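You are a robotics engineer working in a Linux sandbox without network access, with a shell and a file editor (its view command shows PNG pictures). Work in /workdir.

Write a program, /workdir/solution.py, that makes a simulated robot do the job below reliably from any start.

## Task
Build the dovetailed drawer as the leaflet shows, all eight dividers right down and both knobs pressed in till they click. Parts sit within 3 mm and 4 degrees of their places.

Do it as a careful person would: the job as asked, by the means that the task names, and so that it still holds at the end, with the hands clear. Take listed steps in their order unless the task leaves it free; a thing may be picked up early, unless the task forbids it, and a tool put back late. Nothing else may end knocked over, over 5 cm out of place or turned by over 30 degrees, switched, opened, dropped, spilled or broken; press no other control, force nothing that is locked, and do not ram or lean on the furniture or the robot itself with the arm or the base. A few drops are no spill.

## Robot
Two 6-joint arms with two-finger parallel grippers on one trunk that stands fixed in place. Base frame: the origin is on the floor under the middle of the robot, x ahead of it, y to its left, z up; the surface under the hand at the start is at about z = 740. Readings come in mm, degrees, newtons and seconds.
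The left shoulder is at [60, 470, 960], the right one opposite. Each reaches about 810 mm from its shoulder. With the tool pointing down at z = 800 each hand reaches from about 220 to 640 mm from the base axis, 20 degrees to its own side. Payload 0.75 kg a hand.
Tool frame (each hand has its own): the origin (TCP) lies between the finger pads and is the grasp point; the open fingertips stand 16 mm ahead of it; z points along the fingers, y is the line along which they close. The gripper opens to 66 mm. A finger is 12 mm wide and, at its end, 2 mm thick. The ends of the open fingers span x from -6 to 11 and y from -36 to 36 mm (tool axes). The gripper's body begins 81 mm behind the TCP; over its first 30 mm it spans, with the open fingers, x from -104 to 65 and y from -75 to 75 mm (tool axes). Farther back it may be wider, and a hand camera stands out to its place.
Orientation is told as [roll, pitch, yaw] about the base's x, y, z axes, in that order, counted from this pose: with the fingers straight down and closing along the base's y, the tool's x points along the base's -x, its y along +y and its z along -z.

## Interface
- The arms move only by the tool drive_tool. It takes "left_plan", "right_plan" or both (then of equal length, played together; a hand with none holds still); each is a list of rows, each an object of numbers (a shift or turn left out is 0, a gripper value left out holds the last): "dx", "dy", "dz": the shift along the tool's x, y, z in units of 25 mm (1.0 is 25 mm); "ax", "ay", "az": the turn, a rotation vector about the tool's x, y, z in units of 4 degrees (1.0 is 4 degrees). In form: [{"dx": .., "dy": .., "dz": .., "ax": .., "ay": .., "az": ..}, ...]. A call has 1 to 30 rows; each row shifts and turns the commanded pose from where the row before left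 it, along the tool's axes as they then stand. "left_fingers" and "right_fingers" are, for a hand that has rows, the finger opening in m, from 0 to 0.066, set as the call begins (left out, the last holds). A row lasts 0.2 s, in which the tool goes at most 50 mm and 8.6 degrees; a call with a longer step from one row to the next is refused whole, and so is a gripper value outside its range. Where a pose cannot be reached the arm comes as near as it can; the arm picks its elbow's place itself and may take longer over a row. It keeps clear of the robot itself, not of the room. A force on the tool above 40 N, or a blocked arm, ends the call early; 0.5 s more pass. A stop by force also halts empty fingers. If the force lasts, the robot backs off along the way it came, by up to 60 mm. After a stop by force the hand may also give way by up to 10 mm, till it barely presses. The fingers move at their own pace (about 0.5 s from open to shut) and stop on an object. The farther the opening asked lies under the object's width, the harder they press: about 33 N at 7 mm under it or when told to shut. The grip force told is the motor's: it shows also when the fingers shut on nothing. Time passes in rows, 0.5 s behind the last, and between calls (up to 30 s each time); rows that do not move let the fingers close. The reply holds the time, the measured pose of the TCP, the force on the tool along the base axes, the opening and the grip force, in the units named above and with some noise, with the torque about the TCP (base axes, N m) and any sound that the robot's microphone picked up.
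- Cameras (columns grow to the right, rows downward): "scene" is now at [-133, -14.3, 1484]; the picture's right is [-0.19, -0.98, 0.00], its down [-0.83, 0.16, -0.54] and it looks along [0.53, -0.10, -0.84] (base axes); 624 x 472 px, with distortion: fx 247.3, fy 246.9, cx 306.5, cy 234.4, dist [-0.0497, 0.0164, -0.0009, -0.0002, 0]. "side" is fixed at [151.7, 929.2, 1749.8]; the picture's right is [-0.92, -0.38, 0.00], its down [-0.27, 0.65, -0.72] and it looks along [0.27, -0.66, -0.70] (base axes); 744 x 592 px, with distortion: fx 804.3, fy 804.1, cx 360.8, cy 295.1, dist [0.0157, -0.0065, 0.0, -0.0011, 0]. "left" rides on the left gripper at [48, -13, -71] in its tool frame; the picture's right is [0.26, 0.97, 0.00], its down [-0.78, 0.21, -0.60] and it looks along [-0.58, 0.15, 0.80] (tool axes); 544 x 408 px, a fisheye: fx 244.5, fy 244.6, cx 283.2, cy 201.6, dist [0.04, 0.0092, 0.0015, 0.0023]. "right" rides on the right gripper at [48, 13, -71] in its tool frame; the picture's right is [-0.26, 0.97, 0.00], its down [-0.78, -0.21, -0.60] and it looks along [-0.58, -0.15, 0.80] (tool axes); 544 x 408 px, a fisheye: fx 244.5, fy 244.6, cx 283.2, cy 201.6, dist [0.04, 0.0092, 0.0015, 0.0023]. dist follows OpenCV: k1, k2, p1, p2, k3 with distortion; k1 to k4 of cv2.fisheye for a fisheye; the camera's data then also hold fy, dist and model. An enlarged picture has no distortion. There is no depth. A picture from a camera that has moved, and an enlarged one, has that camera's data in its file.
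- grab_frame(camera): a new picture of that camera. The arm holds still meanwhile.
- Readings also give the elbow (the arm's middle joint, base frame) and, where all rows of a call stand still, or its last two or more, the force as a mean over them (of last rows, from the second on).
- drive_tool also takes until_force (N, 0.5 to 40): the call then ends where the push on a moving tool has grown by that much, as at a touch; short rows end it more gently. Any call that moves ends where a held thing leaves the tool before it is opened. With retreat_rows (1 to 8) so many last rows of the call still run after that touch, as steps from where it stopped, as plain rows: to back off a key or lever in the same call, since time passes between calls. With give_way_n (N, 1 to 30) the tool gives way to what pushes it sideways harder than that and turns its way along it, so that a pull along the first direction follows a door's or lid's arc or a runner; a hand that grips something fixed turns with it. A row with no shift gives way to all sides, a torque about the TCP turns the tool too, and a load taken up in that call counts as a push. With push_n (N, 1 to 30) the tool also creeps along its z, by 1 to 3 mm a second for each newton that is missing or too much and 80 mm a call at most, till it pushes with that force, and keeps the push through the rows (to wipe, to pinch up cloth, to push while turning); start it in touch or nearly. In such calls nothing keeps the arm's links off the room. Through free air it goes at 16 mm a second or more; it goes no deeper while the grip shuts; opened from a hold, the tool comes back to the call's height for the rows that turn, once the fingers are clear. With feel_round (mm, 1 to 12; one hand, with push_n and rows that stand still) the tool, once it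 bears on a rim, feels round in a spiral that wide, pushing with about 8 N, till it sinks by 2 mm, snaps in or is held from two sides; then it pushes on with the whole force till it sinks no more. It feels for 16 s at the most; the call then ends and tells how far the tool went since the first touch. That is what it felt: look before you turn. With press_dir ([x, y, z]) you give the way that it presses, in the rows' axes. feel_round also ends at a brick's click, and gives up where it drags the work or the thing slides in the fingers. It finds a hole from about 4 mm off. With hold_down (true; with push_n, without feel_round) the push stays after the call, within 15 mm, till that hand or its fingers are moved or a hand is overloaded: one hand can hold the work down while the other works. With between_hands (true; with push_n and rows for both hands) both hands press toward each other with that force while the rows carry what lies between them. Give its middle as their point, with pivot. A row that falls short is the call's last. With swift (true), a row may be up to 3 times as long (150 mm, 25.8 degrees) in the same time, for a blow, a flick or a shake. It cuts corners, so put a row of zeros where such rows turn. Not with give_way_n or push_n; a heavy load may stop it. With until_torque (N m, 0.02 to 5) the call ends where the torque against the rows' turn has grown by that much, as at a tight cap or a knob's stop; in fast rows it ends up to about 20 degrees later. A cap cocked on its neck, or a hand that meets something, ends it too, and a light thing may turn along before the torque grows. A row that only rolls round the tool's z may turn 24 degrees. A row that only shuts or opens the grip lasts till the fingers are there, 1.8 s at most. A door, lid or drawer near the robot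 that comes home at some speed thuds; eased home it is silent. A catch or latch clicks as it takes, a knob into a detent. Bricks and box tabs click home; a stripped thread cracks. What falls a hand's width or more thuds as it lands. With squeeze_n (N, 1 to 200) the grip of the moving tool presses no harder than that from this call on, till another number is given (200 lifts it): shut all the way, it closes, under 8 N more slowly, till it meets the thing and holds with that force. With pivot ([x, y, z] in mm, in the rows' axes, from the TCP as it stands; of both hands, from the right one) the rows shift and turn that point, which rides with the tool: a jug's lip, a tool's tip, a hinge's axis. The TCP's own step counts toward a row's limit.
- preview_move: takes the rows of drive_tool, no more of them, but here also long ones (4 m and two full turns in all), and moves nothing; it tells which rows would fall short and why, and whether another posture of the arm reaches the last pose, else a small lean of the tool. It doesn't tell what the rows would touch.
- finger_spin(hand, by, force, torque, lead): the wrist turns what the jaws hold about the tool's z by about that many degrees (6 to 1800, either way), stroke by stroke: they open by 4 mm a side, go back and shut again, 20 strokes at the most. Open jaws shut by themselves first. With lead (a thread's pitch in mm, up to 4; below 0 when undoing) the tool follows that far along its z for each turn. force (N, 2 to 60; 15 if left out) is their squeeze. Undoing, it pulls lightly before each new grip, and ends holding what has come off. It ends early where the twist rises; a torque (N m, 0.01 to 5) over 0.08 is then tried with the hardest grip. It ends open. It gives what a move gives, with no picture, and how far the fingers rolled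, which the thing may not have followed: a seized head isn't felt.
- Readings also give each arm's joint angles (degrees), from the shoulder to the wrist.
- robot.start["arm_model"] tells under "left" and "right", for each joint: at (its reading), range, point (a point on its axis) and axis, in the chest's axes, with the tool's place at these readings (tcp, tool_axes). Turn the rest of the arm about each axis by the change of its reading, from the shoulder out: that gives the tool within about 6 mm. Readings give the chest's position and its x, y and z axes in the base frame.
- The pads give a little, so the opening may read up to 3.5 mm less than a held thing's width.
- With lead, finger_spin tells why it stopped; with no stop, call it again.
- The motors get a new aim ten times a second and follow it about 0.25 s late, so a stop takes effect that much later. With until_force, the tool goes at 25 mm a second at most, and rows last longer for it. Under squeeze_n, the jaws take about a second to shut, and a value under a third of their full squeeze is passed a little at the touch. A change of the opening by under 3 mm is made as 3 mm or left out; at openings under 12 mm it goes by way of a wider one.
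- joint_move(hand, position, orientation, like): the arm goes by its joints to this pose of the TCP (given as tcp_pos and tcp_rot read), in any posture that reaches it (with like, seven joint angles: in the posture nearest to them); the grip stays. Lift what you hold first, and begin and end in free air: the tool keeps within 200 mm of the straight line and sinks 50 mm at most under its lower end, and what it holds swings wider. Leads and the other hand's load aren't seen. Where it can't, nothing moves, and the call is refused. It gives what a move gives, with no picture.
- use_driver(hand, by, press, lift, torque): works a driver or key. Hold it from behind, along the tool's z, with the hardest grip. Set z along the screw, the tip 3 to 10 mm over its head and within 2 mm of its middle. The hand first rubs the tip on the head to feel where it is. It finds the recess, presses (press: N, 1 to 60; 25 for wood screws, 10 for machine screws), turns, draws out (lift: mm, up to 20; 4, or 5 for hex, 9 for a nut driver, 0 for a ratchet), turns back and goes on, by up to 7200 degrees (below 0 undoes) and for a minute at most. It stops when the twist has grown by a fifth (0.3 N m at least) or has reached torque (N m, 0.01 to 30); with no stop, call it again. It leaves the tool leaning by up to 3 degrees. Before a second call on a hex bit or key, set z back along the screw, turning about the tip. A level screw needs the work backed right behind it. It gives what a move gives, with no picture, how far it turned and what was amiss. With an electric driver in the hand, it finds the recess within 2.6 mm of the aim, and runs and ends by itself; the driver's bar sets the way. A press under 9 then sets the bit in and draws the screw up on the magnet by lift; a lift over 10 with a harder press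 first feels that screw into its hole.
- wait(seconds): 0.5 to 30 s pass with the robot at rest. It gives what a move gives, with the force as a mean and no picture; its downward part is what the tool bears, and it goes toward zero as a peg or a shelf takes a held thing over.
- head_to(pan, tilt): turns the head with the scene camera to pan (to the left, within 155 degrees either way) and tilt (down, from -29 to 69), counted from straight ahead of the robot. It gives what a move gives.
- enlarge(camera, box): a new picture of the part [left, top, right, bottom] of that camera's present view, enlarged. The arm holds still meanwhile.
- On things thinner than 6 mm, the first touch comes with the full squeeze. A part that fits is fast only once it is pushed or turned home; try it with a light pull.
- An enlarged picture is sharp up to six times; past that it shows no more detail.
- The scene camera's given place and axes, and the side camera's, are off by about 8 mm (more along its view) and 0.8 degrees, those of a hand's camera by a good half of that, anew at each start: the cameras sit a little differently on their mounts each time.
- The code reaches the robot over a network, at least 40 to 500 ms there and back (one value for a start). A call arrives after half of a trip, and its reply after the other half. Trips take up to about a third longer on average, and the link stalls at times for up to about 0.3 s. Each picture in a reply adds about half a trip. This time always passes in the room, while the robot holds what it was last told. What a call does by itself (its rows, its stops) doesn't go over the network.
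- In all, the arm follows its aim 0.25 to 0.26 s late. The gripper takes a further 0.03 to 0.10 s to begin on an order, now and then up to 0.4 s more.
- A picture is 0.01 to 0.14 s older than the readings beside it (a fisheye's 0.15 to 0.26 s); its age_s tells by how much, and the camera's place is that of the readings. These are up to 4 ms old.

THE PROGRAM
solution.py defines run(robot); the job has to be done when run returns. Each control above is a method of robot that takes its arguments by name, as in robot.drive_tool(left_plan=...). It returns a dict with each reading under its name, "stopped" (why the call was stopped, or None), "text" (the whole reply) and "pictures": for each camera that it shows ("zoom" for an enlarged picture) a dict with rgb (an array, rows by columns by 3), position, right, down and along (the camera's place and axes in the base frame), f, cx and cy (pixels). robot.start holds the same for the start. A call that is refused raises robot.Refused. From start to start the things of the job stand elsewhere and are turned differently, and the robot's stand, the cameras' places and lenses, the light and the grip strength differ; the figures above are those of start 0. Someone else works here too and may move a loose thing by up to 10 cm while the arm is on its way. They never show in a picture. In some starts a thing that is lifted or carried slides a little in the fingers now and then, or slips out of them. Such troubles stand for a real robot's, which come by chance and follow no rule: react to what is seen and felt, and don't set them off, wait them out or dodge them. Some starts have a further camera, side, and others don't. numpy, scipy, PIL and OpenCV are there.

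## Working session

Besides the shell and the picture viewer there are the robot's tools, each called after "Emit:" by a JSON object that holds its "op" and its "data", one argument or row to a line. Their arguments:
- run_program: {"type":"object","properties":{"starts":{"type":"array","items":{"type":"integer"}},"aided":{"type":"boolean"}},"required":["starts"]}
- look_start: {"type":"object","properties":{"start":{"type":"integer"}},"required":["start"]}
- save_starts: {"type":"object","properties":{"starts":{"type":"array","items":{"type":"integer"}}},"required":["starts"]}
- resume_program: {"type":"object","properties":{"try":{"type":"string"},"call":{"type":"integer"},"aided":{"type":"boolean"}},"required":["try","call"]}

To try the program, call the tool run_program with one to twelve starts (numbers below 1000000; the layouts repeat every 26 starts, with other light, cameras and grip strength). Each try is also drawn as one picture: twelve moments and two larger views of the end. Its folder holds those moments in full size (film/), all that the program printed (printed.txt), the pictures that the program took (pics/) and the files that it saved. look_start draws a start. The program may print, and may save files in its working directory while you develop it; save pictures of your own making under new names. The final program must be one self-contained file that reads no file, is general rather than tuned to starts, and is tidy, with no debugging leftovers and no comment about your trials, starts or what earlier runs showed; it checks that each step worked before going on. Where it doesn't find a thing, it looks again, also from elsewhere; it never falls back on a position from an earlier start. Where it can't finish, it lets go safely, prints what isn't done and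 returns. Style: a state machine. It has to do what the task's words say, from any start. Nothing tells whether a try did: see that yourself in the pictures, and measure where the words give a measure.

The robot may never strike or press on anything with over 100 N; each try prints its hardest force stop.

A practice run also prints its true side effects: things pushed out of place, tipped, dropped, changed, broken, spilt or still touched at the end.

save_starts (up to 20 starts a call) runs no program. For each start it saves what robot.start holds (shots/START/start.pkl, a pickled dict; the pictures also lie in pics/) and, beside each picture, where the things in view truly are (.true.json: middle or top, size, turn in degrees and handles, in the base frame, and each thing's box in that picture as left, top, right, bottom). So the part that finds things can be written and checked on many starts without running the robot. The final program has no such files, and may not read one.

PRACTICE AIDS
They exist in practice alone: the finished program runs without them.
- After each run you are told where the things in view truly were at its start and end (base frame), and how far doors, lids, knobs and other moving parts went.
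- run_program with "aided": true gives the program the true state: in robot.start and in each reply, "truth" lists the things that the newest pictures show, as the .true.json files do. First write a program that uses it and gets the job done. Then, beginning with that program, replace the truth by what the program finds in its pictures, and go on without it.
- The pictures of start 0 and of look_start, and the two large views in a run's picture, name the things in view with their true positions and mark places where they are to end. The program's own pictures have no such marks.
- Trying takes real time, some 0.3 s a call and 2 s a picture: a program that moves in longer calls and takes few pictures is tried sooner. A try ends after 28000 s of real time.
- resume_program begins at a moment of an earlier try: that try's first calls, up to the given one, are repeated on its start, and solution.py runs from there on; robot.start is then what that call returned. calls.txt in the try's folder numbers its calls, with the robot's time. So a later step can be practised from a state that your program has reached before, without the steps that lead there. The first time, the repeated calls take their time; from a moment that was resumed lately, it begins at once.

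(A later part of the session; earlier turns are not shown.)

```bash
cd /workdir; cat dev/f_bench.py dev/z_dev.py
```

```text
# ---------------------------------------------------------------- what stands on the table

BOARDS, DIVIDERS = ("side", "back", "face"), ("long", "short")
STANDS = {"long_holder", "short_holder", "tray"}
HOSTS = dict(side=["bottom"], back=["side"], face=["side"], knob=["face"], long=["side"], short=["back", "face"])
HEAD_POSES = ((0, 52), (8, 44), (-8, 58))
SLIP = leeway(np.array([3, 0, 3]), np.array([0, 3, 0]))
SIDE_PLAY = leeway(np.array([0.6, 0, 0]))
BOARD_PLAY = leeway(np.array([0, 0.5, 0]), np.array([0, 0, 0.1]))
GIVE = leeway(np.array([0.5, 0.3, 0.5]), np.array([0.3, 0.4, 0.3]))


def stand(kind, place=(0, 0, 0)):
    return Body(kind, flat(*(EZ * TABLE + place)))


def brightness(views, body):
    """Of the top of a board."""
    points = carry(body.T, [(x, 0, WALL) for x in range(-90, 91, 10)])
    seen = [view.colours(view.pixels(points)[None])[0][view.inside(view.pixels(points))] for view in views]
    return np.median(np.vstack(seen).sum(1))


def face_right_way(views, board):
    """Turns a board end for end if the grooves show in the other rim of its top."""
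    grooves, rim = LONG_AT if board.kind == "side" else SHORT_AT, THICKNESS[board.kind] / 2 - 1.5
    points = carry(board.T, [(x + step, y, WALL) for x in grooves for y in (rim, -rim) for step in (-8, 0, 8)])
    contrast = np.zeros(2)
    for view in views:
        uv = view.pixels(points).reshape(-1, 6, 2)
        seen = (view.inside(uv, 2) & (view.hits(view.screens, points) > 1).reshape(-1, 6)).all(1)
        rgb = view.colours(uv)[seen].reshape(-1, 2, 3, 3)
        contrast += np.linalg.norm(rgb[:, :, 1] - rgb[:, :, ::2].mean(2), axis=2).sum(0)
    if contrast[1] > contrast[0]:
        board.T = board.T @ flat(0, 0, 0, np.pi)


class Bench:
    """Keeps track of all parts by looking."""

    def __init__(self, rig):
        self.rig = rig
        self.bottom, self.back, self.face = stand("bottom"), stand("back"), stand("face")
        self.sides = [stand("side"), stand("side")]
        self.longs = [stand("long", (0, y, SLOT_FLOOR)) for y in slots(3)]
        self.shorts = [stand("short", (0, y, SLOT_FLOOR)) for y in slots(5)]
        self.knobs = [stand("knob", cradle) for cradle in CRADLES]
        # Things that stand on the table by themselves, each followed by what it carries.
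        self.groups = [[stand("short_holder")] + self.shorts, [stand("long_holder")] + self.longs, [self.bottom],
                       [self.back], [self.face], self.sides[:1], self.sides[1:], [stand("tray")] + self.knobs]
        self.bodies = [body for group in self.groups for body in group]
        self.camera = self.whole = self.table_rim = None
        self.surveyed, self.head_turns = False, 0
        self.built, self.confirmed, self.bottom.place = self.group_of(self.bottom), set(), np.eye(4)
        # Parts that have fallen or were set down: strays lie anyhow at a known place, lost ones are yet to be found.
        self.strays, self.lost = [], []

    def group_of(self, body):
        return next(group for group in self.groups if body in group)

    def seat(self, kind, place):
        """The true pose of a place in the drawer: each of its ends lies where the part that takes it stands."""
        ends, half = [], SOLIDS[kind].high[0]
        for end in carry(place, [(-half, 0, 0), (half, 0, 0)]):
            host = min((body for body in self.built if body.kind in HOSTS[kind]),
                       key=lambda body: np.linalg.norm(body.place[:3, 3] - end))
            ends.append(carry(host.T @ inverse(host.place), end))
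        x, y, _ = ends[1] - ends[0]
        return flat(*np.mean(ends, axis=0)[:2], TABLE + place[2, 3], np.arctan2(y, x))

    def aim_head(self):
        """Each call takes the head to another of its poses."""
        pan, tilt = HEAD_POSES[self.head_turns % len(HEAD_POSES)]
        self.head_turns += 1
        self.rig.call("head_to", pan=pan, tilt=tilt)
        picture = self.rig.picture("scene")
        self.camera = Frame(camera_pose(picture))
        self.whole = View(picture, self.camera)

    def zoom(self, points):
        """An enlarged view from the head that takes in these points."""
        uv, size = self.whole.pixels(np.array(points, float)), np.array([self.whole.width, self.whole.height])
        half = size / 2 * np.clip((np.ptp(uv, axis=0) / size).max(), 1 / 6, 1)
        middle = np.clip((uv.min(0) + uv.max(0)) / 2, half, size - half)
        picture = self.rig.picture("scene", np.r_[middle - half, middle + half].round())
        return View(picture, self.camera, [Body("deck", np.eye(4), DECK)] + self.rig.left.bodies() + self.rig.right.bodies())

    def zoom_on(self, bodies, margin=12):
        return self.zoom(np.vstack([body.corners(margin) for body in bodies]))

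    def zoom_round(self, body, reach):
        centre, size = body.centre()[:2], reach + np.linalg.norm(body.solid.high[:2])
        return self.zoom(box(*np.c_[centre - size, centre + size], (TABLE, TABLE + WALL)))

    def hand_view(self, arm):
        picture = self.rig.picture(arm.hand)
        arm.read_camera(camera_pose(picture))
        giver = arm.other.bodies() if arm.other.held else []
        return View(picture, Frame(arm.pose @ arm.mount), arm.fingers(arm.pose) + giver)

    def survey(self):
        """Finds everything on the table; the first time, also the true height and tilt of the head's camera."""
        first = not self.surveyed
        if first:
            self.aim_head()
        views = [self.zoom(box((225, 900), ys, (TABLE, TABLE + WALL))) for ys in ((190, 660), (-235, 235), (-660, -190))]
        top, found = TopView(views, (230, -660), (840, 660)), []
        self.table_rim = top.table_rim
        for part in list(self.strays):
            self.lose(part)
        for group in list(self.groups):
            last, others = group[0].T, found if first else [body for body in self.bodies if body not in group]
            if find(top, group, others, 6, 20 * first, known=not first, turnable=first or group is not self.built) < 0.47:
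                if first:
                    raise Trouble(f"no {group[-1].kind} is to be seen")
                put(group, last)
                if group[0].kind in BOARDS:
                    self.lose(group[0])
            found += group
        if [self.back] in self.groups and [self.face] in self.groups and brightness(views, self.back) < brightness(views, self.face):
            self.back.T, self.face.T = self.face.T, self.back.T
        fit = Fit(views, found)
        if first:
            fit.free([self.camera], self.camera.T, leeway(np.array([8, 8, 20]), 0.8))
        for group in self.groups:
            fit.slide(group, 30, 4)
        fit.refine((5, 4, 3, 2, 1, 0.8))
        for group in self.groups:
            if group[0].kind in BOARDS:
                face_right_way(views, group[0])
        self.surveyed = True
        return fit

    def anchor(self):
        """Shifts the head's camera, and all that it has seen, to where the arms' readings have them."""
        shift = np.mean([arm.chain.tool(q)[:3, 3] - arm.calibration.tool(q)[:3, 3]
                         for arm in self.rig.arms for q in [arm.calibration.last]], axis=0) * (1, 1, 0)
        for thing in self.bodies + [self.camera]:
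            thing.T = pose(shift) @ thing.T
        for arm in self.rig.arms:
            arm.calibration.state[:3] += shift
        self.table_rim = self.table_rim + shift[:2]

    def locate(self, group, reach):
        """Searches for a thing round its last place, with the head's camera."""
        centre = group[0].T[:2, 3]
        top = TopView([self.zoom_round(group[0], reach)], centre - reach, centre + reach, self.table_rim)
        if find(top, group, [body for body in self.bodies if body not in group], 3, known=True, turnable=False) < 0.45:
            raise Trouble(f"the {group[0].kind} is not where it should be")

    def look(self, arm, focus=(), doubts=None, need=()):
        """Looks with the hand, and with the head at the focus; fits the hand, its load and the things near it.

        Doubts give wider freedoms to some bodies, in their own axes. The focus, the load and the needed bodies must show."""
        views, doubts = [self.hand_view(arm)], doubts or {}
        if focus:
            views.append(self.zoom_on(focus))
        tool, load = arm.pose, [arm.held] if arm.held else []
        pads = tool @ pose(EZ * (TIP - 4))
        if load:
            self.refit_load(views[:1], arm.held, pads)
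        near = [b for b in self.bodies if np.linalg.norm((b.T - tool)[:2, 3]) < 310 or b in focus]
        fit = Fit(views, near, self.bodies)
        hand = fit.free([views[0].camera] + views[0].screens + load, pose(tool[:3, 3]), arm.calibration.doubt(arm.q))
        groups = sorted((group for group in self.groups if any(body in near for body in group)),
                        key=lambda group: min(np.linalg.norm(body.T[:3, 3] - tool[:3, 3]) for body in group))
        for group in groups[:1]:
            fit.slide(group, 2, 0.7)
        for body, freedoms in doubts.items():
            fit.free([body], body.T @ pose(body.solid.middle), freedoms)
        coarse = len(fit.value)
        for group in groups[1:]:
            fit.slide(group, 2, 0.7)
        fit.solve(coarse)
        for wall in self.built:
            if wall.kind in BOARDS and wall in self.confirmed:
                fit.free([wall], wall.T, SIDE_PLAY if wall.kind == "side" else BOARD_PLAY)
        if load:
            motion = arm.held.T @ inverse(fit.home[arm.held])
            if focus:
                self.refit_load(views, arm.held, motion @ pads)
            fit.home[arm.held] = inverse(motion) @ arm.held.T
            fit.free(load, pads, GIVE)
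        fit.refine((1.2, 0.8))
        standing = [body for body in focus if body not in load]
        for bodies, least in ((standing, 0.42), (load, 0.3), (need, 0.32), (near, 0.3)):
            if fit.placed(bodies) < least:
                support = fit.placed(bodies)
                fit.undo()
                raise Missing(f"the {bodies[0].kind} is not where it should be (support {support:.2f})")
        arm.calibration.learn(views[0].camera.T @ inverse(arm.mount), fit.covariance[hand, hand])
        for holder in self.rig.arms:
            if holder.held:
                holder.grip = inverse(holder.pose) @ holder.held.T
        self.settle([body for body in self.confirmed if body not in doubts])
        return fit

    def refit_load(self, views, part, pads):
        """Finds how far a held part has slid between the pads."""
        start, results = part.T, []
        for scale in (1, 4):
            part.T = start
            fit = Fit(views, [part], self.bodies)
            fit.free([part], pads, SLIP * scale)
            fit.solve(bias=0.02)
            results.append((fit.placed([part]) - 0.02 * scale, part.T))
            if results[-1][0] > 0.45:
                break
        part.T = max(results, key=lambda result: result[0])[1]

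    def settle(self, bodies):
        """Once the four walls stand, the other parts of the drawer go by them."""
        if self.face in self.confirmed:
            ends = [(inverse(self.bottom.T) @ board.T - board.place)[1, 3] for board in (self.back, self.face)]
            self.bottom.T = self.bottom.T @ pose(EY * np.mean(ends))
        for body in bodies:
            if body.kind in ("knob", "long", "short"):
                body.T = self.seat(body.kind, body.place)

    def confirm(self, part):
        """The part is home; a wall keeps only its play across the drawer."""
        self.confirmed.add(part)
        if part.kind in BOARDS:
            home = self.bottom.T @ part.place if part.kind == "side" else self.seat(part.kind, part.place)
            home = flat(*(self.bottom.T @ part.place)[:3, 3], yaw_of(home))
            across = self.bottom.T[:3, 1]
            part.T = pose(across * (across @ (part.T - home)[:3, 3])) @ home
        self.settle([part])

    def slack(self):
        """How much farther apart the back and the face stand than the bottom is wide."""
        return (inverse(self.face.T) @ self.back.T)[1, 3] - 2 * SHOULDER - (THICKNESS["back"] + THICKNESS["face"]) / 2

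    def take_out(self, part):
        """The part no longer stands where it stood."""
        self.confirmed.discard(part)
        for group in self.groups + [self.strays, self.lost]:
            if part in group:
                group.remove(part)
        self.groups = [group for group in self.groups if group]

    def lose(self, part):
        self.take_out(part)
        self.bodies = [body for body in self.bodies if body is not part]
        self.lost.append(part)

    def add_stray(self, part):
        self.take_out(part)
        self.bodies = [body for body in self.bodies if body is not part] + [part]
        self.groups.append([part])
        self.strays.append(part)

    def free_places(self, part):
        """Poses in which the part could stand clear of all else; those that are near to both arms come first."""
        others = [body for body in self.bodies if body is not part]
        room, outline = Room(others), spots(*np.c_[part.solid.low, part.solid.high][:2], 15)
        places = [tray.T @ pose(cradle) for tray in others for cradle in CRADLES if (tray.kind, part.kind) == ("tray", "knob")]
        places = [T for T in places if not overlap(Body(part.kind, T), others)]
        for spot in sorted(spots((280, 520), (-440, 440), 40), key=lambda spot: abs(spot - 250)):
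            for yaw in np.arange(8) * np.pi / 4:
                points = spot + np.exp(1j * yaw) * outline
                if points.real.min() > 230 and not room.lack(points, 25).any():
                    places.append(flat(spot.real, spot.imag, TABLE - part.solid.low[2], yaw))
        return places

# ================================================================ dev harness
import pickle,time,io,os,traceback
np.set_printoptions(precision=1,suppress=True,linewidth=200,floatmode='fixed',sign=' ')
D6=np.array([1,1,1,1/DEG,1/DEG,1/DEG])
class Proxy:
    def __init__(s,robot,n): s.r,s.n,s.start,s.Refused=robot,n,robot.start,robot.Refused
    def __getattr__(s,k):
        f=getattr(s.r,k)
        def g(**a):
            s.n+=1; r=f(**a)
            if r.get('stopped'): print('   STOP',s.n,r['stopped'])
            for key in r:
                if key not in s.r.start and key not in ('stopped','text','pictures','truth') and 'mean' not in key and 'allow a turn' not in key and k not in ('grab_frame','enlarge'): print('   NOTE',s.n,key,str(r[key])[:200])
            return r
        return g
import builtins
_LOG=open('log.txt','w') if __name__!='__main__' and 'load' not in globals() else None
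def print(*a,**k):
    if _LOG: builtins.print(*a,**k,file=_LOG,flush=True)
    else: builtins.print(*a,**k)
def _shared():
    d={('solid',k):v for k,v in SOLIDS.items()}
    d.update({('cls',k):v for k,v in globals().items() if isinstance(v,type) and v.__module__==__name__})
    d.update({('f',k):v for k,v in FINGERS.items()}); d.update({('palm',0):PALM,('link',0):LINK,('deck',0):DECK})
    return d
def dump(state,robot,name):
    ids={id(v):k for k,v in _shared().items()}; ids[id(robot)]=('robot',0)
    class P(pickle.Pickler):
        def persistent_id(s,o):
            if isinstance(o,np.ndarray) and o.ndim==3 and o.size>1e5: return ('big',0)
            return ids.get(id(o))
    with open(name,'wb') as f: P(f).dump(state)
def undump(f,robot):
    d=_shared(); d['robot',0]=robot; d['big',0]=None
    class U(pickle.Unpickler):
        def persistent_load(s,k): return d[tuple(k)]
    return U(f).load()
def draw(view,fit):
    im=np.clip(view.rgb,0,255).astype(np.uint8)[:,:,::-1].copy()
    for e in fit.edges:
        if e.view is view:
            for (u,v),s in zip(view.pixels(e.points()),e.support()):
                cv2.circle(im,(int(u*16),int(v*16)),12,(0,255,0) if s>.5 else (255,255,0) if s>.2 else (0,0,255),-1,cv2.LINE_AA,4)
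    return im
CUR={}
def status():
    b=CUR.get('b'); o=''
    try:
        if b.arm and b.arm.held: o=' off '+str(b.offset()*D6)
    except Exception: pass
    return o
_look=Bench.look
def look(self,arm,*a,**k):
    T0,G0,t=arm.pose,arm.grip,time.time(); n=self.rig.robot.n
    if DUMP_LOOKS: dump((self,arm,a,k),self.rig.robot,f'lk_{n:04d}.pkl')
    try: fit=_look(self,arm,*a,**k)
    except Trouble as e: print('  look',n,'FAILED',e); raise
    part=CUR['b'].jobs[0].part if CUR['b'].jobs else None
    print('  look',n,'corr',twist(T0,arm.pose)*D6,'sup',' '.join('%.2f'%fit.support(view=v)[0] for v in fit.views),*(['part %.2f/%d'%fit.support([part]),'pl %.2f'%fit.placed([part]),'foc %.2f'%fit.placed([b for b in (a[0] if a else ()) if b is not arm.held])] if part else []),*(['grip',twist(np.eye(4),arm.grip@inverse(G0))*D6] if arm.held else []),status(),'%.0fs'%(time.time()-t))
    with open('groups.txt','a') as f: f.write(repr((n,[(g[0].kind,round(float(fit.support(g)[0]),2),fit.support(g)[1]) for g in self.groups if fit.support(g)[1]]))+'\n')
    ims=[draw(v,fit) for v in fit.views]; h=ims[0].shape[0]
    cv2.imwrite(f'L_{n:04d}.jpg',np.hstack([cv2.resize(i,(i.shape[1]*h//i.shape[0],h),interpolation=cv2.INTER_AREA) for i in ims]),[1,88])
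    return fit
Bench.look=look
_mend=Builder.mend_for
def mend_for(self,*a):
    m=_mend(self,*a); print('checked',self.job.name,self.offset()*D6,self.end_heights(),'slack %.1f'%self.bench.slack() if self.job.kind=='face' else '','->',m and m.__name__); return m
Builder.mend_for=mend_for
_follow=Arm.follow
def follow(self,path,*a,**k):
    q0=self.q
    try: _follow(self,path,*a,**k)
    finally:
        with open('moves.txt','a') as f: f.write(repr((self.rig.robot.n,self.hand,k.get('learning',.3)>0,self.held.kind if self.held else '',[np.round(v/DEG,3).tolist() for v in (q0,path[-1],self.q,self.chain.joints(self.aim),self.heading*DEG)]))+'\n')
        if VERBOSE: print('  move',self.rig.robot.n,self.hand[0],len(path),'miss',twist(self.calibration.tool(path[-1]),self.pose)*D6,'F',np.round(self.rig.reply[self.hand+'_contact_force']),'w',self.opening,status())
Arm.follow=follow
VERBOSE=True; DUMP_LOOKS=True; RESUME=None; STOP=lambda b,state:False; PATCH=lambda b,state:state
def run(robot):
    t=time.time()
    if RESUME:
        robot=Proxy(robot,RESUME[1]); state=undump(io.BytesIO(RESUME[0]),robot); b=state.__self__
        CUR["b"]=b; state=PATCH(b,state)
    else:
        robot=Proxy(robot,0); b=Builder(robot); state=b.begin
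    CUR['b']=b
    while state and not STOP(b,state):
        dump(state,robot,f'ck_{robot.n:04d}_{state.__name__}.pkl')
        print(f'[{robot.n}] {state.__name__}',b.jobs[0].name if b.jobs else '','t=%.0f real=%.0f'%(b.rig.reply['t'],time.time()-t))
        if state.__name__=='reach':
            g=b.job.grasp; print('  grasp',g.arm.hand,'tilt %.0f at %.0f open %.0f/%.0f cost %.1f'%(np.arcsin(g.hold[0,2])/DEG,carry(g.hold,(2.5,0,TIP))[0],g.opening,g.release,g.cost),'drop',g.drop,'top',g.from_top)
        try: state=b.step(state) if hasattr(b,'step') else state()
        except Exception:
            print(traceback.format_exc()[-900:]); builtins.print(traceback.format_exc()[-400:]); break
    print('END real %.0f'%(time.time()-t)); builtins.print('END real %.0f left %d'%(time.time()-t,len(b.jobs)),[(j.name,j.troubles) for j in b.done+b.jobs if j.troubles])
_de=Builder.look
def _lk(self):
    r=_de(self)
    if self.job.kind in('long','short'): print('     ends',self.divider_ends().ravel())
    return r
Builder.look=_lk
```

```bash
cd /workdir; cat dev/e_find.py; cat dev/off.py; cat /tmp/s1.py /tmp/v1.py
```

```text
# ---------------------------------------------------------------- searching the table

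class TopView:
    """Pictures laid flat on planes over the table, in which the outlines of upright boxes are searched."""

    CELL, WAYS, RIM = 2.0, 24, 90

    def __init__(self, views, low, high, table_rim=None):
        self.views, self.low = views, np.array(low, float)
        self.size = np.ceil((np.array(high) - low) / self.CELL).astype(int)
        cells = np.mgrid[-self.RIM:self.size[0] + self.RIM, -self.RIM:self.size[1] + self.RIM]
        self.grid, self.planes = cells.transpose(1, 2, 0) * self.CELL + low, {}
        angles = np.arange(self.WAYS) * 2 * np.pi / self.WAYS
        self.normals = np.c_[np.cos(angles), np.sin(angles)].astype(np.float32)
        self.turned_away = np.moveaxis((self.grid - views[0].camera.T[:2, 3]) @ self.normals.T > 0, 2, 0)
        self.table_rim = self.grey_patch() if table_rim is None else table_rim
        self.on_table = self.filled([self.table_rim], self.low, self.size)

    def flatten(self, z):
        """The colours on a plane, how wooden they are, and where the pictures show them."""
        shape = self.grid.shape[:2]
        points = np.c_[self.grid.reshape(-1, 2), np.full(shape[0] * shape[1], z)]
        rgb, margin = np.zeros(shape + (3,), np.float32), np.zeros(shape)
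        for view in self.views:
            uv = view.pixels(points).reshape(*shape, 2)
            room = np.minimum(uv, np.array([view.width, view.height]) - uv).min(2)
            rgb[room > margin] = view.colours(uv)[room > margin]
            margin = np.maximum(margin, room)
        warmth = cv2.blur(np.log((rgb[..., 0] + 15) / (rgb[..., 2] + 15)), (3, 3))
        table = np.percentile(warmth[margin > 0], 25) if margin.any() else 0
        return rgb, np.clip((warmth - np.float32(table) - 0.05) / 0.15, 0, 1), margin > 4

    def grey_patch(self):
        """The rim of the largest grey patch."""
        _, wood, seen = self.flatten(TABLE)
        inner = np.s_[self.RIM:-self.RIM, self.RIM:-self.RIM]
        grey = cv2.erode(((wood < 0.5) & seen)[inner].astype(np.uint8), np.ones((7, 7)))
        _, labels, stats, _ = cv2.connectedComponentsWithStats(grey)
        if len(stats) < 2:
            raise Trouble("the table is not to be seen")
        points = self.grid[inner][labels == 1 + np.argmax(stats[1:, cv2.CC_STAT_AREA])]
        return points[ConvexHull(points).vertices]

    @classmethod
    def filled(cls, polygons, low, size):
        """A map of cells that is 1 inside these convex polygons."""
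        out = np.zeros(size, np.uint8)
        for corners in polygons:
            cells = np.round((corners[:, :2] - low) / cls.CELL).astype(np.int32)
            cv2.fillConvexPoly(out, cv2.convexHull(cells[:, ::-1].copy()), 1)
        return out

    def plane(self, z):
        """How clearly wood ends at each cell, for each way that its edge may face."""
        if z not in self.planes:
            rgb, wood, seen = self.flatten(z)
            light = np.log(rgb.sum(2) + 60)
            out = np.zeros(self.turned_away.shape, np.float32)
            for weight, feature, size in ((170, woodness(rgb), 0.1), (85, light, 0.06)):
                slope = np.stack([cv2.Sobel(feature, cv2.CV_32F, i, 1 - i) / -4 for i in (0, 1)], axis=2)
                strength = (slope ** 2).sum(2)
                along = np.moveaxis(unit(slope) @ self.normals.T, 2, 0)
                share = along * along if feature is light else np.maximum(along, 0) ** 2
                out += weight * strength / (strength + size ** 2) * (share * share) ** 2
            self.planes[z] = (out * cv2.dilate(wood, np.ones((15, 15))) * seen).astype(np.uint8)
        return self.planes[z]

    def search(self, members, count):
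        """The likeliest poses of the first member; they may be half a turn off."""
        samples, layers = [], {}
        for body in members:
            if body.kind == "knob":
                continue
            (length, width), T = body.solid.high[:2], inverse(members[0].T) @ body.T
            foot, top = round(body.T[2, 3]), round(body.T[2, 3] + body.solid.top)
            if (foot, top) not in layers:
                layers[foot, top] = np.where(self.turned_away, self.plane(top), self.plane(foot))
            for k in range(4):
                out, along = (length, width) if k % 2 == 0 else (width, length)
                side = T @ flat(0, 0, 0, k * np.pi / 2)
                for s in np.linspace(-0.9, 0.9, int((8 + along / 8) / len(members) ** 0.6)):
                    samples.append((layers[foot, top], carry(side, (out, s * along, 0)), yaw_of(side)))
        maps, points, ways = zip(*samples)
        best, best_yaw = np.zeros(self.size, np.uint16), np.zeros(self.size)
        for yaw in np.arange(0, np.pi, 1.2 * self.CELL / np.abs(points).max()):
            cells = np.round(carry(flat(0, 0, 0, yaw), points)[:, :2] / self.CELL).astype(int) + self.RIM
            facings = np.round((np.array(ways) + yaw) / (2 * np.pi) * self.WAYS).astype(int) % self.WAYS
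            score = np.zeros(self.size, np.uint16)
            for layer, (i, j), facing in zip(maps, cells, facings):
                score += layer[facing, i:i + self.size[0], j:j + self.size[1]]
            best_yaw[score > best] = yaw
            best = np.maximum(best, score)
        best *= self.on_table
        peaks = np.argwhere((best == cv2.dilate(best, np.ones((11, 11)))) & (best > 0))
        peaks = peaks[np.argsort(-best[tuple(peaks.T)].astype(int))[:count]]
        return [flat(*(self.low + peak * self.CELL), members[0].T[2, 3], best_yaw[tuple(peak)]) for peak in peaks]


def put(members, T):
    """Moves bodies together, the first one to this pose."""
    motion = T @ inverse(members[0].T)
    for body in members:
        body.T = motion @ body.T


def overlap(body, others):
    """Whether the body reaches into any of the others."""
    low, high = body.solid.low + 3, body.solid.high - 3
    points = carry(body.T, np.stack(np.meshgrid(*np.linspace(low, high, 9).T), -1).reshape(-1, 3))
    return any(other.solid.depth(carry(inverse(other.T), points)).min() < 0 for other in others)


def fit_either_way(views, members, others, distance=0.0, flips=(0, np.pi)):
    """Fits the members as they stand and turned end for end, and leaves them the better way; gives the support.

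    The camera's distance from them may be in doubt by so many mm."""
    start, camera, results = members[0].T, views[0].camera, []
    for flip in flips:
        put(members, start @ flat(0, 0, 0, flip))
        fit, place = Fit(views, members, others), camera.T
        fit.slide(members, (12, 4), 2)
        fit.free([camera], np.eye(4), np.r_[unit(start[:3, 3] - place[:3, 3]) * distance, 0, 0, 0][:, None])
        support, points = fit.seek(1500, (5, 3, 2)).refine((2, 1.5, 1)).support()
        results.append(((support - 0.45) * points, support * points / (points + 30), members[0].T))
        camera.T = place
    _, support, best = max(results, key=lambda result: result[0])
    put(members, best)
    return support


def find(top, members, others, count, distance=0.0, known=False, turnable=True):
    """Puts the members where the pictures bear them out best, clear of the others; gives the support.

    Their last place is tried too if it is known; if they are not turnable, they keep about their heading."""
    last = members[0].T
    results = [(0.0, last)]
    for guess in [last] * known + top.search(members, 60):
        put(members, guess)
        if len(results) <= count + known and not overlap(members[0], others):
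            flips = (0, np.pi) if turnable else [np.pi * (apart(guess, last)[1] > np.pi / 2)]
            support = fit_either_way(top.views, members, others, distance, flips)
            results.append((0.0 if overlap(members[0], others) else support, members[0].T))
    support, best = max(results, key=lambda result: result[0])
    put(members, best)
    return support


class Fallen:
    """Searches round a part's last place for it, however it lies. Guesses are rows of x, y, z, yaw, pitch and roll."""

    def __init__(self, views, part, others, reach):
        self.views, self.part, self.others, self.reach = views, part, others, reach
        self.dice = np.random.default_rng(0)
        self.use = np.argsort(part.solid.rank)[:500 if part.kind == "knob" else 160]
        self.points = part.solid.point[self.use] - part.solid.middle
        for view in views:
            view.overlook(others)

    def ground(self, places):
        """The height of what is known to stand at these places."""
        low, high = places.min((0, 1)), places.max((0, 1))
        grid = np.mgrid[low[0]:high[0] + 3:3, low[1]:high[1] + 3:3]
        floor = np.c_[grid.reshape(2, -1).T, np.full(grid[0].size, TABLE)]
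        eye, share = np.r_[(low + high) / 2, 1e5], np.ones(len(floor))
        for body in self.others:
            share = np.minimum(share, body.solid.first_hit(carry(inverse(body.T), eye), carry(inverse(body.T), floor)))
        cells = ((places - low) / 3).round().astype(int)
        return (eye[2] + share * (TABLE - eye[2])).reshape(grid[0].shape)[cells[..., 0], cells[..., 1]]

    def guesses(self, count):
        """Poses that rest on something: most of them level, on a face, and heading about as the part last did."""
        dice, knob, quarter = self.dice, self.part.kind == "knob", np.pi / 2
        yaw = yaw_of(self.part.T) + dice.uniform(-1, 1, count) * (np.pi if knob else dice.choice((0.3, 0.8, quarter), count))
        pitch = dice.normal(size=count) * dice.choice((0, 0, 0.2), count) - quarter * knob * (dice.random(count) < 0.2)
        roll = quarter * (dice.integers(4, size=count) + dice.random(count) * (dice.random(count) < 0.5))
        place = self.part.centre()[:2] + dice.normal(size=(count, 2)) * dice.uniform(0.2, 0.6, (count, 1)) * self.reach
        points = self.points[:80] @ Rotation.from_euler("ZYX", np.c_[yaw, pitch, roll]).as_matrix().transpose(0, 2, 1)
        height = (self.ground(points[..., :2] + place[:, None]) - points[..., 2]).max(1)
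        return np.c_[place, height, yaw, pitch, roll]

    def scores(self, guesses, tolerance):
        """How much of each guess's outline lies near edges of the pictures."""
        solid, axes = self.part.solid, Rotation.from_euler("ZYX", guesses[:, 3:]).as_matrix()
        normals, total = (solid.normal1[self.use], solid.normal2[self.use]), 0
        for view in self.views:
            eyes = np.einsum("ni,nij->nj", view.camera.T[:3, 3] - guesses[:, :3], axes)
            facing1, facing2 = (eyes @ normal.T > (normal * self.points).sum(1) for normal in normals)
            i, j = np.nonzero(facing1 != facing2)
            here, ahead, outside = (view.pixels(np.einsum("nij,nj->ni", axes[i], (self.points + step)[j]) + guesses[i, :3])
                                    for step in (0, solid.along[self.use], sum(normals)))
            normal = (ahead - here)[:, ::-1] * (1, -1)
            normal *= np.sign((normal * (outside - here)).sum(1))[:, None]
            layer = np.round(np.arctan2(normal[:, 1], normal[:, 0]) / (2 * np.pi) * FACINGS).astype(int)
            u, v = (here + 0.5).clip(0, (view.width - 1, view.height - 1)).astype(int).T
            outline, darker, lighter = (view.edge_distances()[k, v, u] for k in (
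                layer % FACINGS, layer % FACINGS + FACINGS, (layer + FACINGS // 2) % FACINGS + FACINGS))
            width = tolerance * view.focal[0] / np.linalg.norm(eyes, axis=1)[i]
            worth = np.maximum(1 - outline / width, 0.7 * (1 - np.minimum(darker, lighter) / width)).clip(0)
            total = total + np.bincount(i, worth, len(guesses)) / (np.bincount(i, minlength=len(guesses)) + 5)
        return total

    def candidates(self, count):
        """The best of many guesses climb, each by itself, to better poses near them."""
        guesses = np.array_split(self.guesses(int(8000 + 200 * self.reach)), 20)
        seeds = np.vstack([some[np.argsort(-self.scores(some, 8))[:4]] for some in guesses])
        spread = np.r_[1, 1, 0.5, np.array([0.7, 0.5]) / self.part.solid.high[0], 0.04]
        for tolerance in (8, 6, 5, 4, 3, 2.5, 2, 2):
            steps = self.dice.normal(size=(len(seeds), 70, 6)) * self.dice.random((len(seeds), 70, 1)) * spread * tolerance
            steps[:, 0] = 0
            scores = self.scores((seeds[:, None] + steps).reshape(-1, 6), tolerance).reshape(len(seeds), -1)
            seeds = seeds + steps[np.arange(len(seeds)), scores.argmax(1)]
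        return [pose(seed[:3], Rotation.from_euler("ZYX", seed[3:]).as_matrix()) @ pose(-self.part.solid.middle)
                for seed in seeds[np.argsort(-scores.max(1))[:count]]]

    def find(self, likely=()):
        """Puts the part where the pictures bear it out best; gives the support."""
        part, results = self.part, []
        over = about(part.solid.middle, (EZ if part.kind == "knob" else EX) * np.pi)
        for T in list(likely) + [T @ flip for T in self.candidates(8) for flip in (np.eye(4), over)]:
            part.T = T
            fit = Fit(self.views, [part], self.others)
            fit.free([part], T @ pose(part.solid.middle), leeway(np.array([6, 3, 3]), np.array([6, 2, 2])))
            support, points = fit.seek(1500, (5, 3, 2)).refine((2, 1.5, 1)).support()
            support *= part.centre()[2] > TABLE and not overlap(part, self.others)
            results.append(((support - 0.3) * points, support * points / (points + 15), part.T))
        _, support, part.T = max(results, key=lambda result: result[0])
        self.results = results
        return support
import pickle,json,glob,time,sys,os
for _f in sorted(glob.glob('/workdir/dev/[a-y]_*.py')): exec(compile(open(_f).read(),_f,'exec'))
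np.set_printoptions(precision=2,suppress=True,linewidth=200,floatmode='fixed',sign=' ')
def load(path):
    p=pickle.load(open(path+'.pkl','rb')) if os.path.exists(path+'.pkl') else json.load(open(path+'.json'))
    p['rgb']=cv2.imread(path+'.png')[:,:,::-1].copy(); return p
def start(n): return pickle.load(open(f'/workdir/shots/{n%26}/start.pkl','rb'))
def truth_things(n):
    th={}
    for f in glob.glob(f'/workdir/shots/{n%26}/pics/*.true.json'):
        for t in json.load(open(f))['things']: th[(t['name'],tuple(t['centre']))]=t
    return list(th.values())
def truth_bodies(n):
    out=[];L=[];S=[];K=[]
    for t in truth_things(n):
        x,y,_=t['centre'];a=t['yaw']*DEG;nm=t['name']
        if 'bottom' in nm: out.append(Body('bottom',flat(x,y,740,a)))
        elif 'side' in nm: out.append(Body('side',flat(x,y,740,a-np.pi/2)))
        elif 'back' in nm: out.append(Body('back',flat(x,y,740,a)))
        elif 'face' in nm: out.append(Body('face',flat(x,y,740,a)))
        elif 'long' in nm: L.append((x,y,a))
        elif 'short' in nm: S.append((x,y,a))
        elif 'knob' in nm: K.append((x,y,a))
    for G,h,k,n_ in((L,'long_holder','long',3),(S,'short_holder','short',5)):
        G=np.array(G); c=G.mean(0); d=G[np.argmax(G[:,1])]-G[np.argmin(G[:,1])]; a=np.arctan2(-d[0],d[1])
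        H=flat(c[0],c[1],740,a); out.append(Body(h,H))
        out+=[Body(k,H@pose((0,(i-(n_-1)/2)*35,8))) for i in range(n_)]
    c=np.mean(K,0); H=flat(c[0],c[1],740,c[2]+np.pi/2); out.append(Body('tray',H))
    out+=[Body('knob',H@pose((7.8,s*30,20))) for s in(-1,1)]
    return out
def draw(view,fit=None,bodies=None,scale=1,crop=None):
    im=np.clip(view.rgb,0,255).astype(np.uint8)[:,:,::-1].copy()
    if scale!=1: im=cv2.resize(im,None,fx=scale,fy=scale,interpolation=cv2.INTER_CUBIC)
    if fit is not None: es=[e for e in fit.edges if e.view is view]
    else:
        es=[e for e in(Edges(view,b,bodies,4) for b in bodies) if len(e)]
        for e in es: e.search(4)
    for e in es:
        uv=(view.pixels(e.points())+.5)*scale-.5
        for (u,v),s in zip(uv,e.support()):
            cv2.circle(im,(int(u*16),int(v*16)),14,(0,255,0) if s>.5 else (255,255,0) if s>.2 else (0,0,255),-1,cv2.LINE_AA,4)
    return im
def montage(ims,cols,w=None,out='/workdir/pics/m.png'):
    if w: ims=[cv2.resize(i,None,fx=w/i.shape[1],fy=w/i.shape[1],interpolation=cv2.INTER_AREA) for i in ims]
    w=max(i.shape[1] for i in ims); rows=[]
    for k in range(0,len(ims),cols):
        r=ims[k:k+cols]; h=max(i.shape[0] for i in r)
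        r=[cv2.copyMakeBorder(i,0,h-i.shape[0],0,w-i.shape[1],0) for i in r]+[np.zeros((h,w,3),np.uint8)]*(cols-len(r)); rows.append(np.hstack(r))
    cv2.imwrite(out,np.vstack(rows))
def plot(series,size=(460,330),title=''):
    im=np.full((size[1],size[0],3),255,np.uint8); P=np.vstack([np.c_[x,y] for x,y,*_ in series]); lo,hi=P.min(0),P.max(0); hi=hi+1e-9
    f=lambda x,y:np.c_[40+(np.array(x)-lo[0])/(hi[0]-lo[0])*(size[0]-50),size[1]-25-(np.array(y)-lo[1])/(hi[1]-lo[1])*(size[1]-45)].astype(np.int32)
    for (x,y,*o),c in zip(series,[(200,0,0),(0,0,220),(0,150,0),(0,140,200),(150,0,150),(90,90,90)]*5):
        p=f(x,y)
        if not o: cv2.polylines(im,[p],False,c,1,cv2.LINE_AA)
        for q in p: cv2.circle(im,tuple(map(int,q)),2,c,-1)
    for t,at in((title,(60,14)),('%.2f'%lo[0],(35,size[1]-6)),('%.2f'%hi[0],(size[0]-50,size[1]-6)),('%.2f'%lo[1],(0,size[1]-25)),('%.2f'%hi[1],(0,25))): cv2.putText(im,t,at,0,.42,(0,0,0),1)
    return im
_draw=draw
exec(open('/workdir/dev/z_dev.py').read().split('CUR={}')[0]); draw=_draw
np.set_printoptions(precision=2,suppress=True,linewidth=200,floatmode='fixed',sign=' ')
def pic_files(d):
    calls=[int(l.split()[0]) for l in open(d+'/calls.txt') if 'grab_frame' in l or 'enlarge' in l]
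    fs=sorted(glob.glob(d+'/pics/*.png'),key=lambda f:int(os.path.basename(f).split('_')[0]))
    return dict(zip(calls[::-1],fs[::-1]))
class Replay:
    """serves the pictures of a run from call n+1 on"""
    def __init__(s,d,n): s.d,s.n=d,n
    def pic(s):
        s.n+=1; f=pic_files(s.d)[s.n]; p=load(f[:-4]); p['position']=p.get('position'); return {'pictures':{f[:-4].split('_')[-1]:p}}
    def grab_frame(s,camera): return s.pic()
    def enlarge(s,camera,box): return s.pic()
def look_at(d,n):
    r=Replay(d,n); bench,arm,a,k=undump(open(f'{d}/lk_{n:04d}.pkl','rb'),r); return bench,arm,a,k
def checkpoint(f):
    return undump(open(f,'rb'),Replay(os.path.dirname(f),int(os.path.basename(f).split('_')[1])))
exec(open('/workdir/dev/off.py').read())
def rpy(T): return Rotation.from_matrix(T[:3,:3]).as_euler('ZYX',degrees=True).round(0)
def redo(f,reach=None,verbose=True):
    d=os.path.dirname(f); st=checkpoint(f); B=st.__self__; bench=B.bench; part=bench.lost[0]; job=B.job
    n0=int(os.path.basename(f).split('_')[1]); P=pic_files(d); n1=min(k for k in P if k>n0); B.rig.robot.n=n1-1
    reach=reach or 60+30*job.troubles; likely=[part.T]+[job.origin]*(job.origin is not None)
    head=bench.zoom_round(part,reach); t=time.time(); F=Fallen([head],part,bench.bodies,reach); s=F.find(likely)
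    def rep(F,s):
        print(d[-11:],n0,part.kind,'sup %.2f'%s,part.centre().round(0),rpy(part.T),'%.0fs'%(time.time()-t))
        R=sorted(F.results,key=lambda r:-r[0]); seen=[]
        for r in R:
            if all(apart(r[2],T)[0]>4 or apart(r[2],T)[1]>.2 for T in seen):
                if seen and verbose: print('      next %.0f/%.0f sup %.2f'%(r[0],R[0][0],r[1]),carry(r[2],part.solid.middle).round(0),rpy(r[2]))
                seen.append(r[2])
                if len(seen)>1: break
    rep(F,s); n2=min(k for k in P if k>n1)-1
    b2,arm,a,k=look_at(d,n2); hand=b2.look(arm).views[0]; t=time.time()
    F=Fallen([hand,head],part,b2.bodies,30); s=F.find(likely+[part.T]); rep(F,s)
    fit=Fit([hand,head],[part],b2.bodies); fit.gather(4); [e.search(4) for e in fit.edges]
    return [draw(v,fit) for v in (hand,head)]
if __name__=='__main__':
    ims=[]
    for f in sorted(sum((glob.glob(g) for g in sys.argv[1:]),[])): ims+=redo(f)
    montage(ims,4,400)
exec(open('/workdir/dev/off.py').read())
def show(d,n):
    bench,arm,a,k=look_at(d,n); views=[bench.hand_view(arm)]
    if a and a[0]: views.append(bench.zoom_on(a[0]))
    return [draw(v,bodies=bench.bodies) for v in views]
if __name__=='__main__':
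    ims=[cv2.imread('runs/043_start53/L_0152.jpg'),cv2.imread('runs/043_start53/L_0154.jpg')]+show('runs/043_start53',158)+[cv2.imread('runs/043_start73/L_0213.jpg')]+show('runs/043_start73',219)
    montage(ims,3,520)
```

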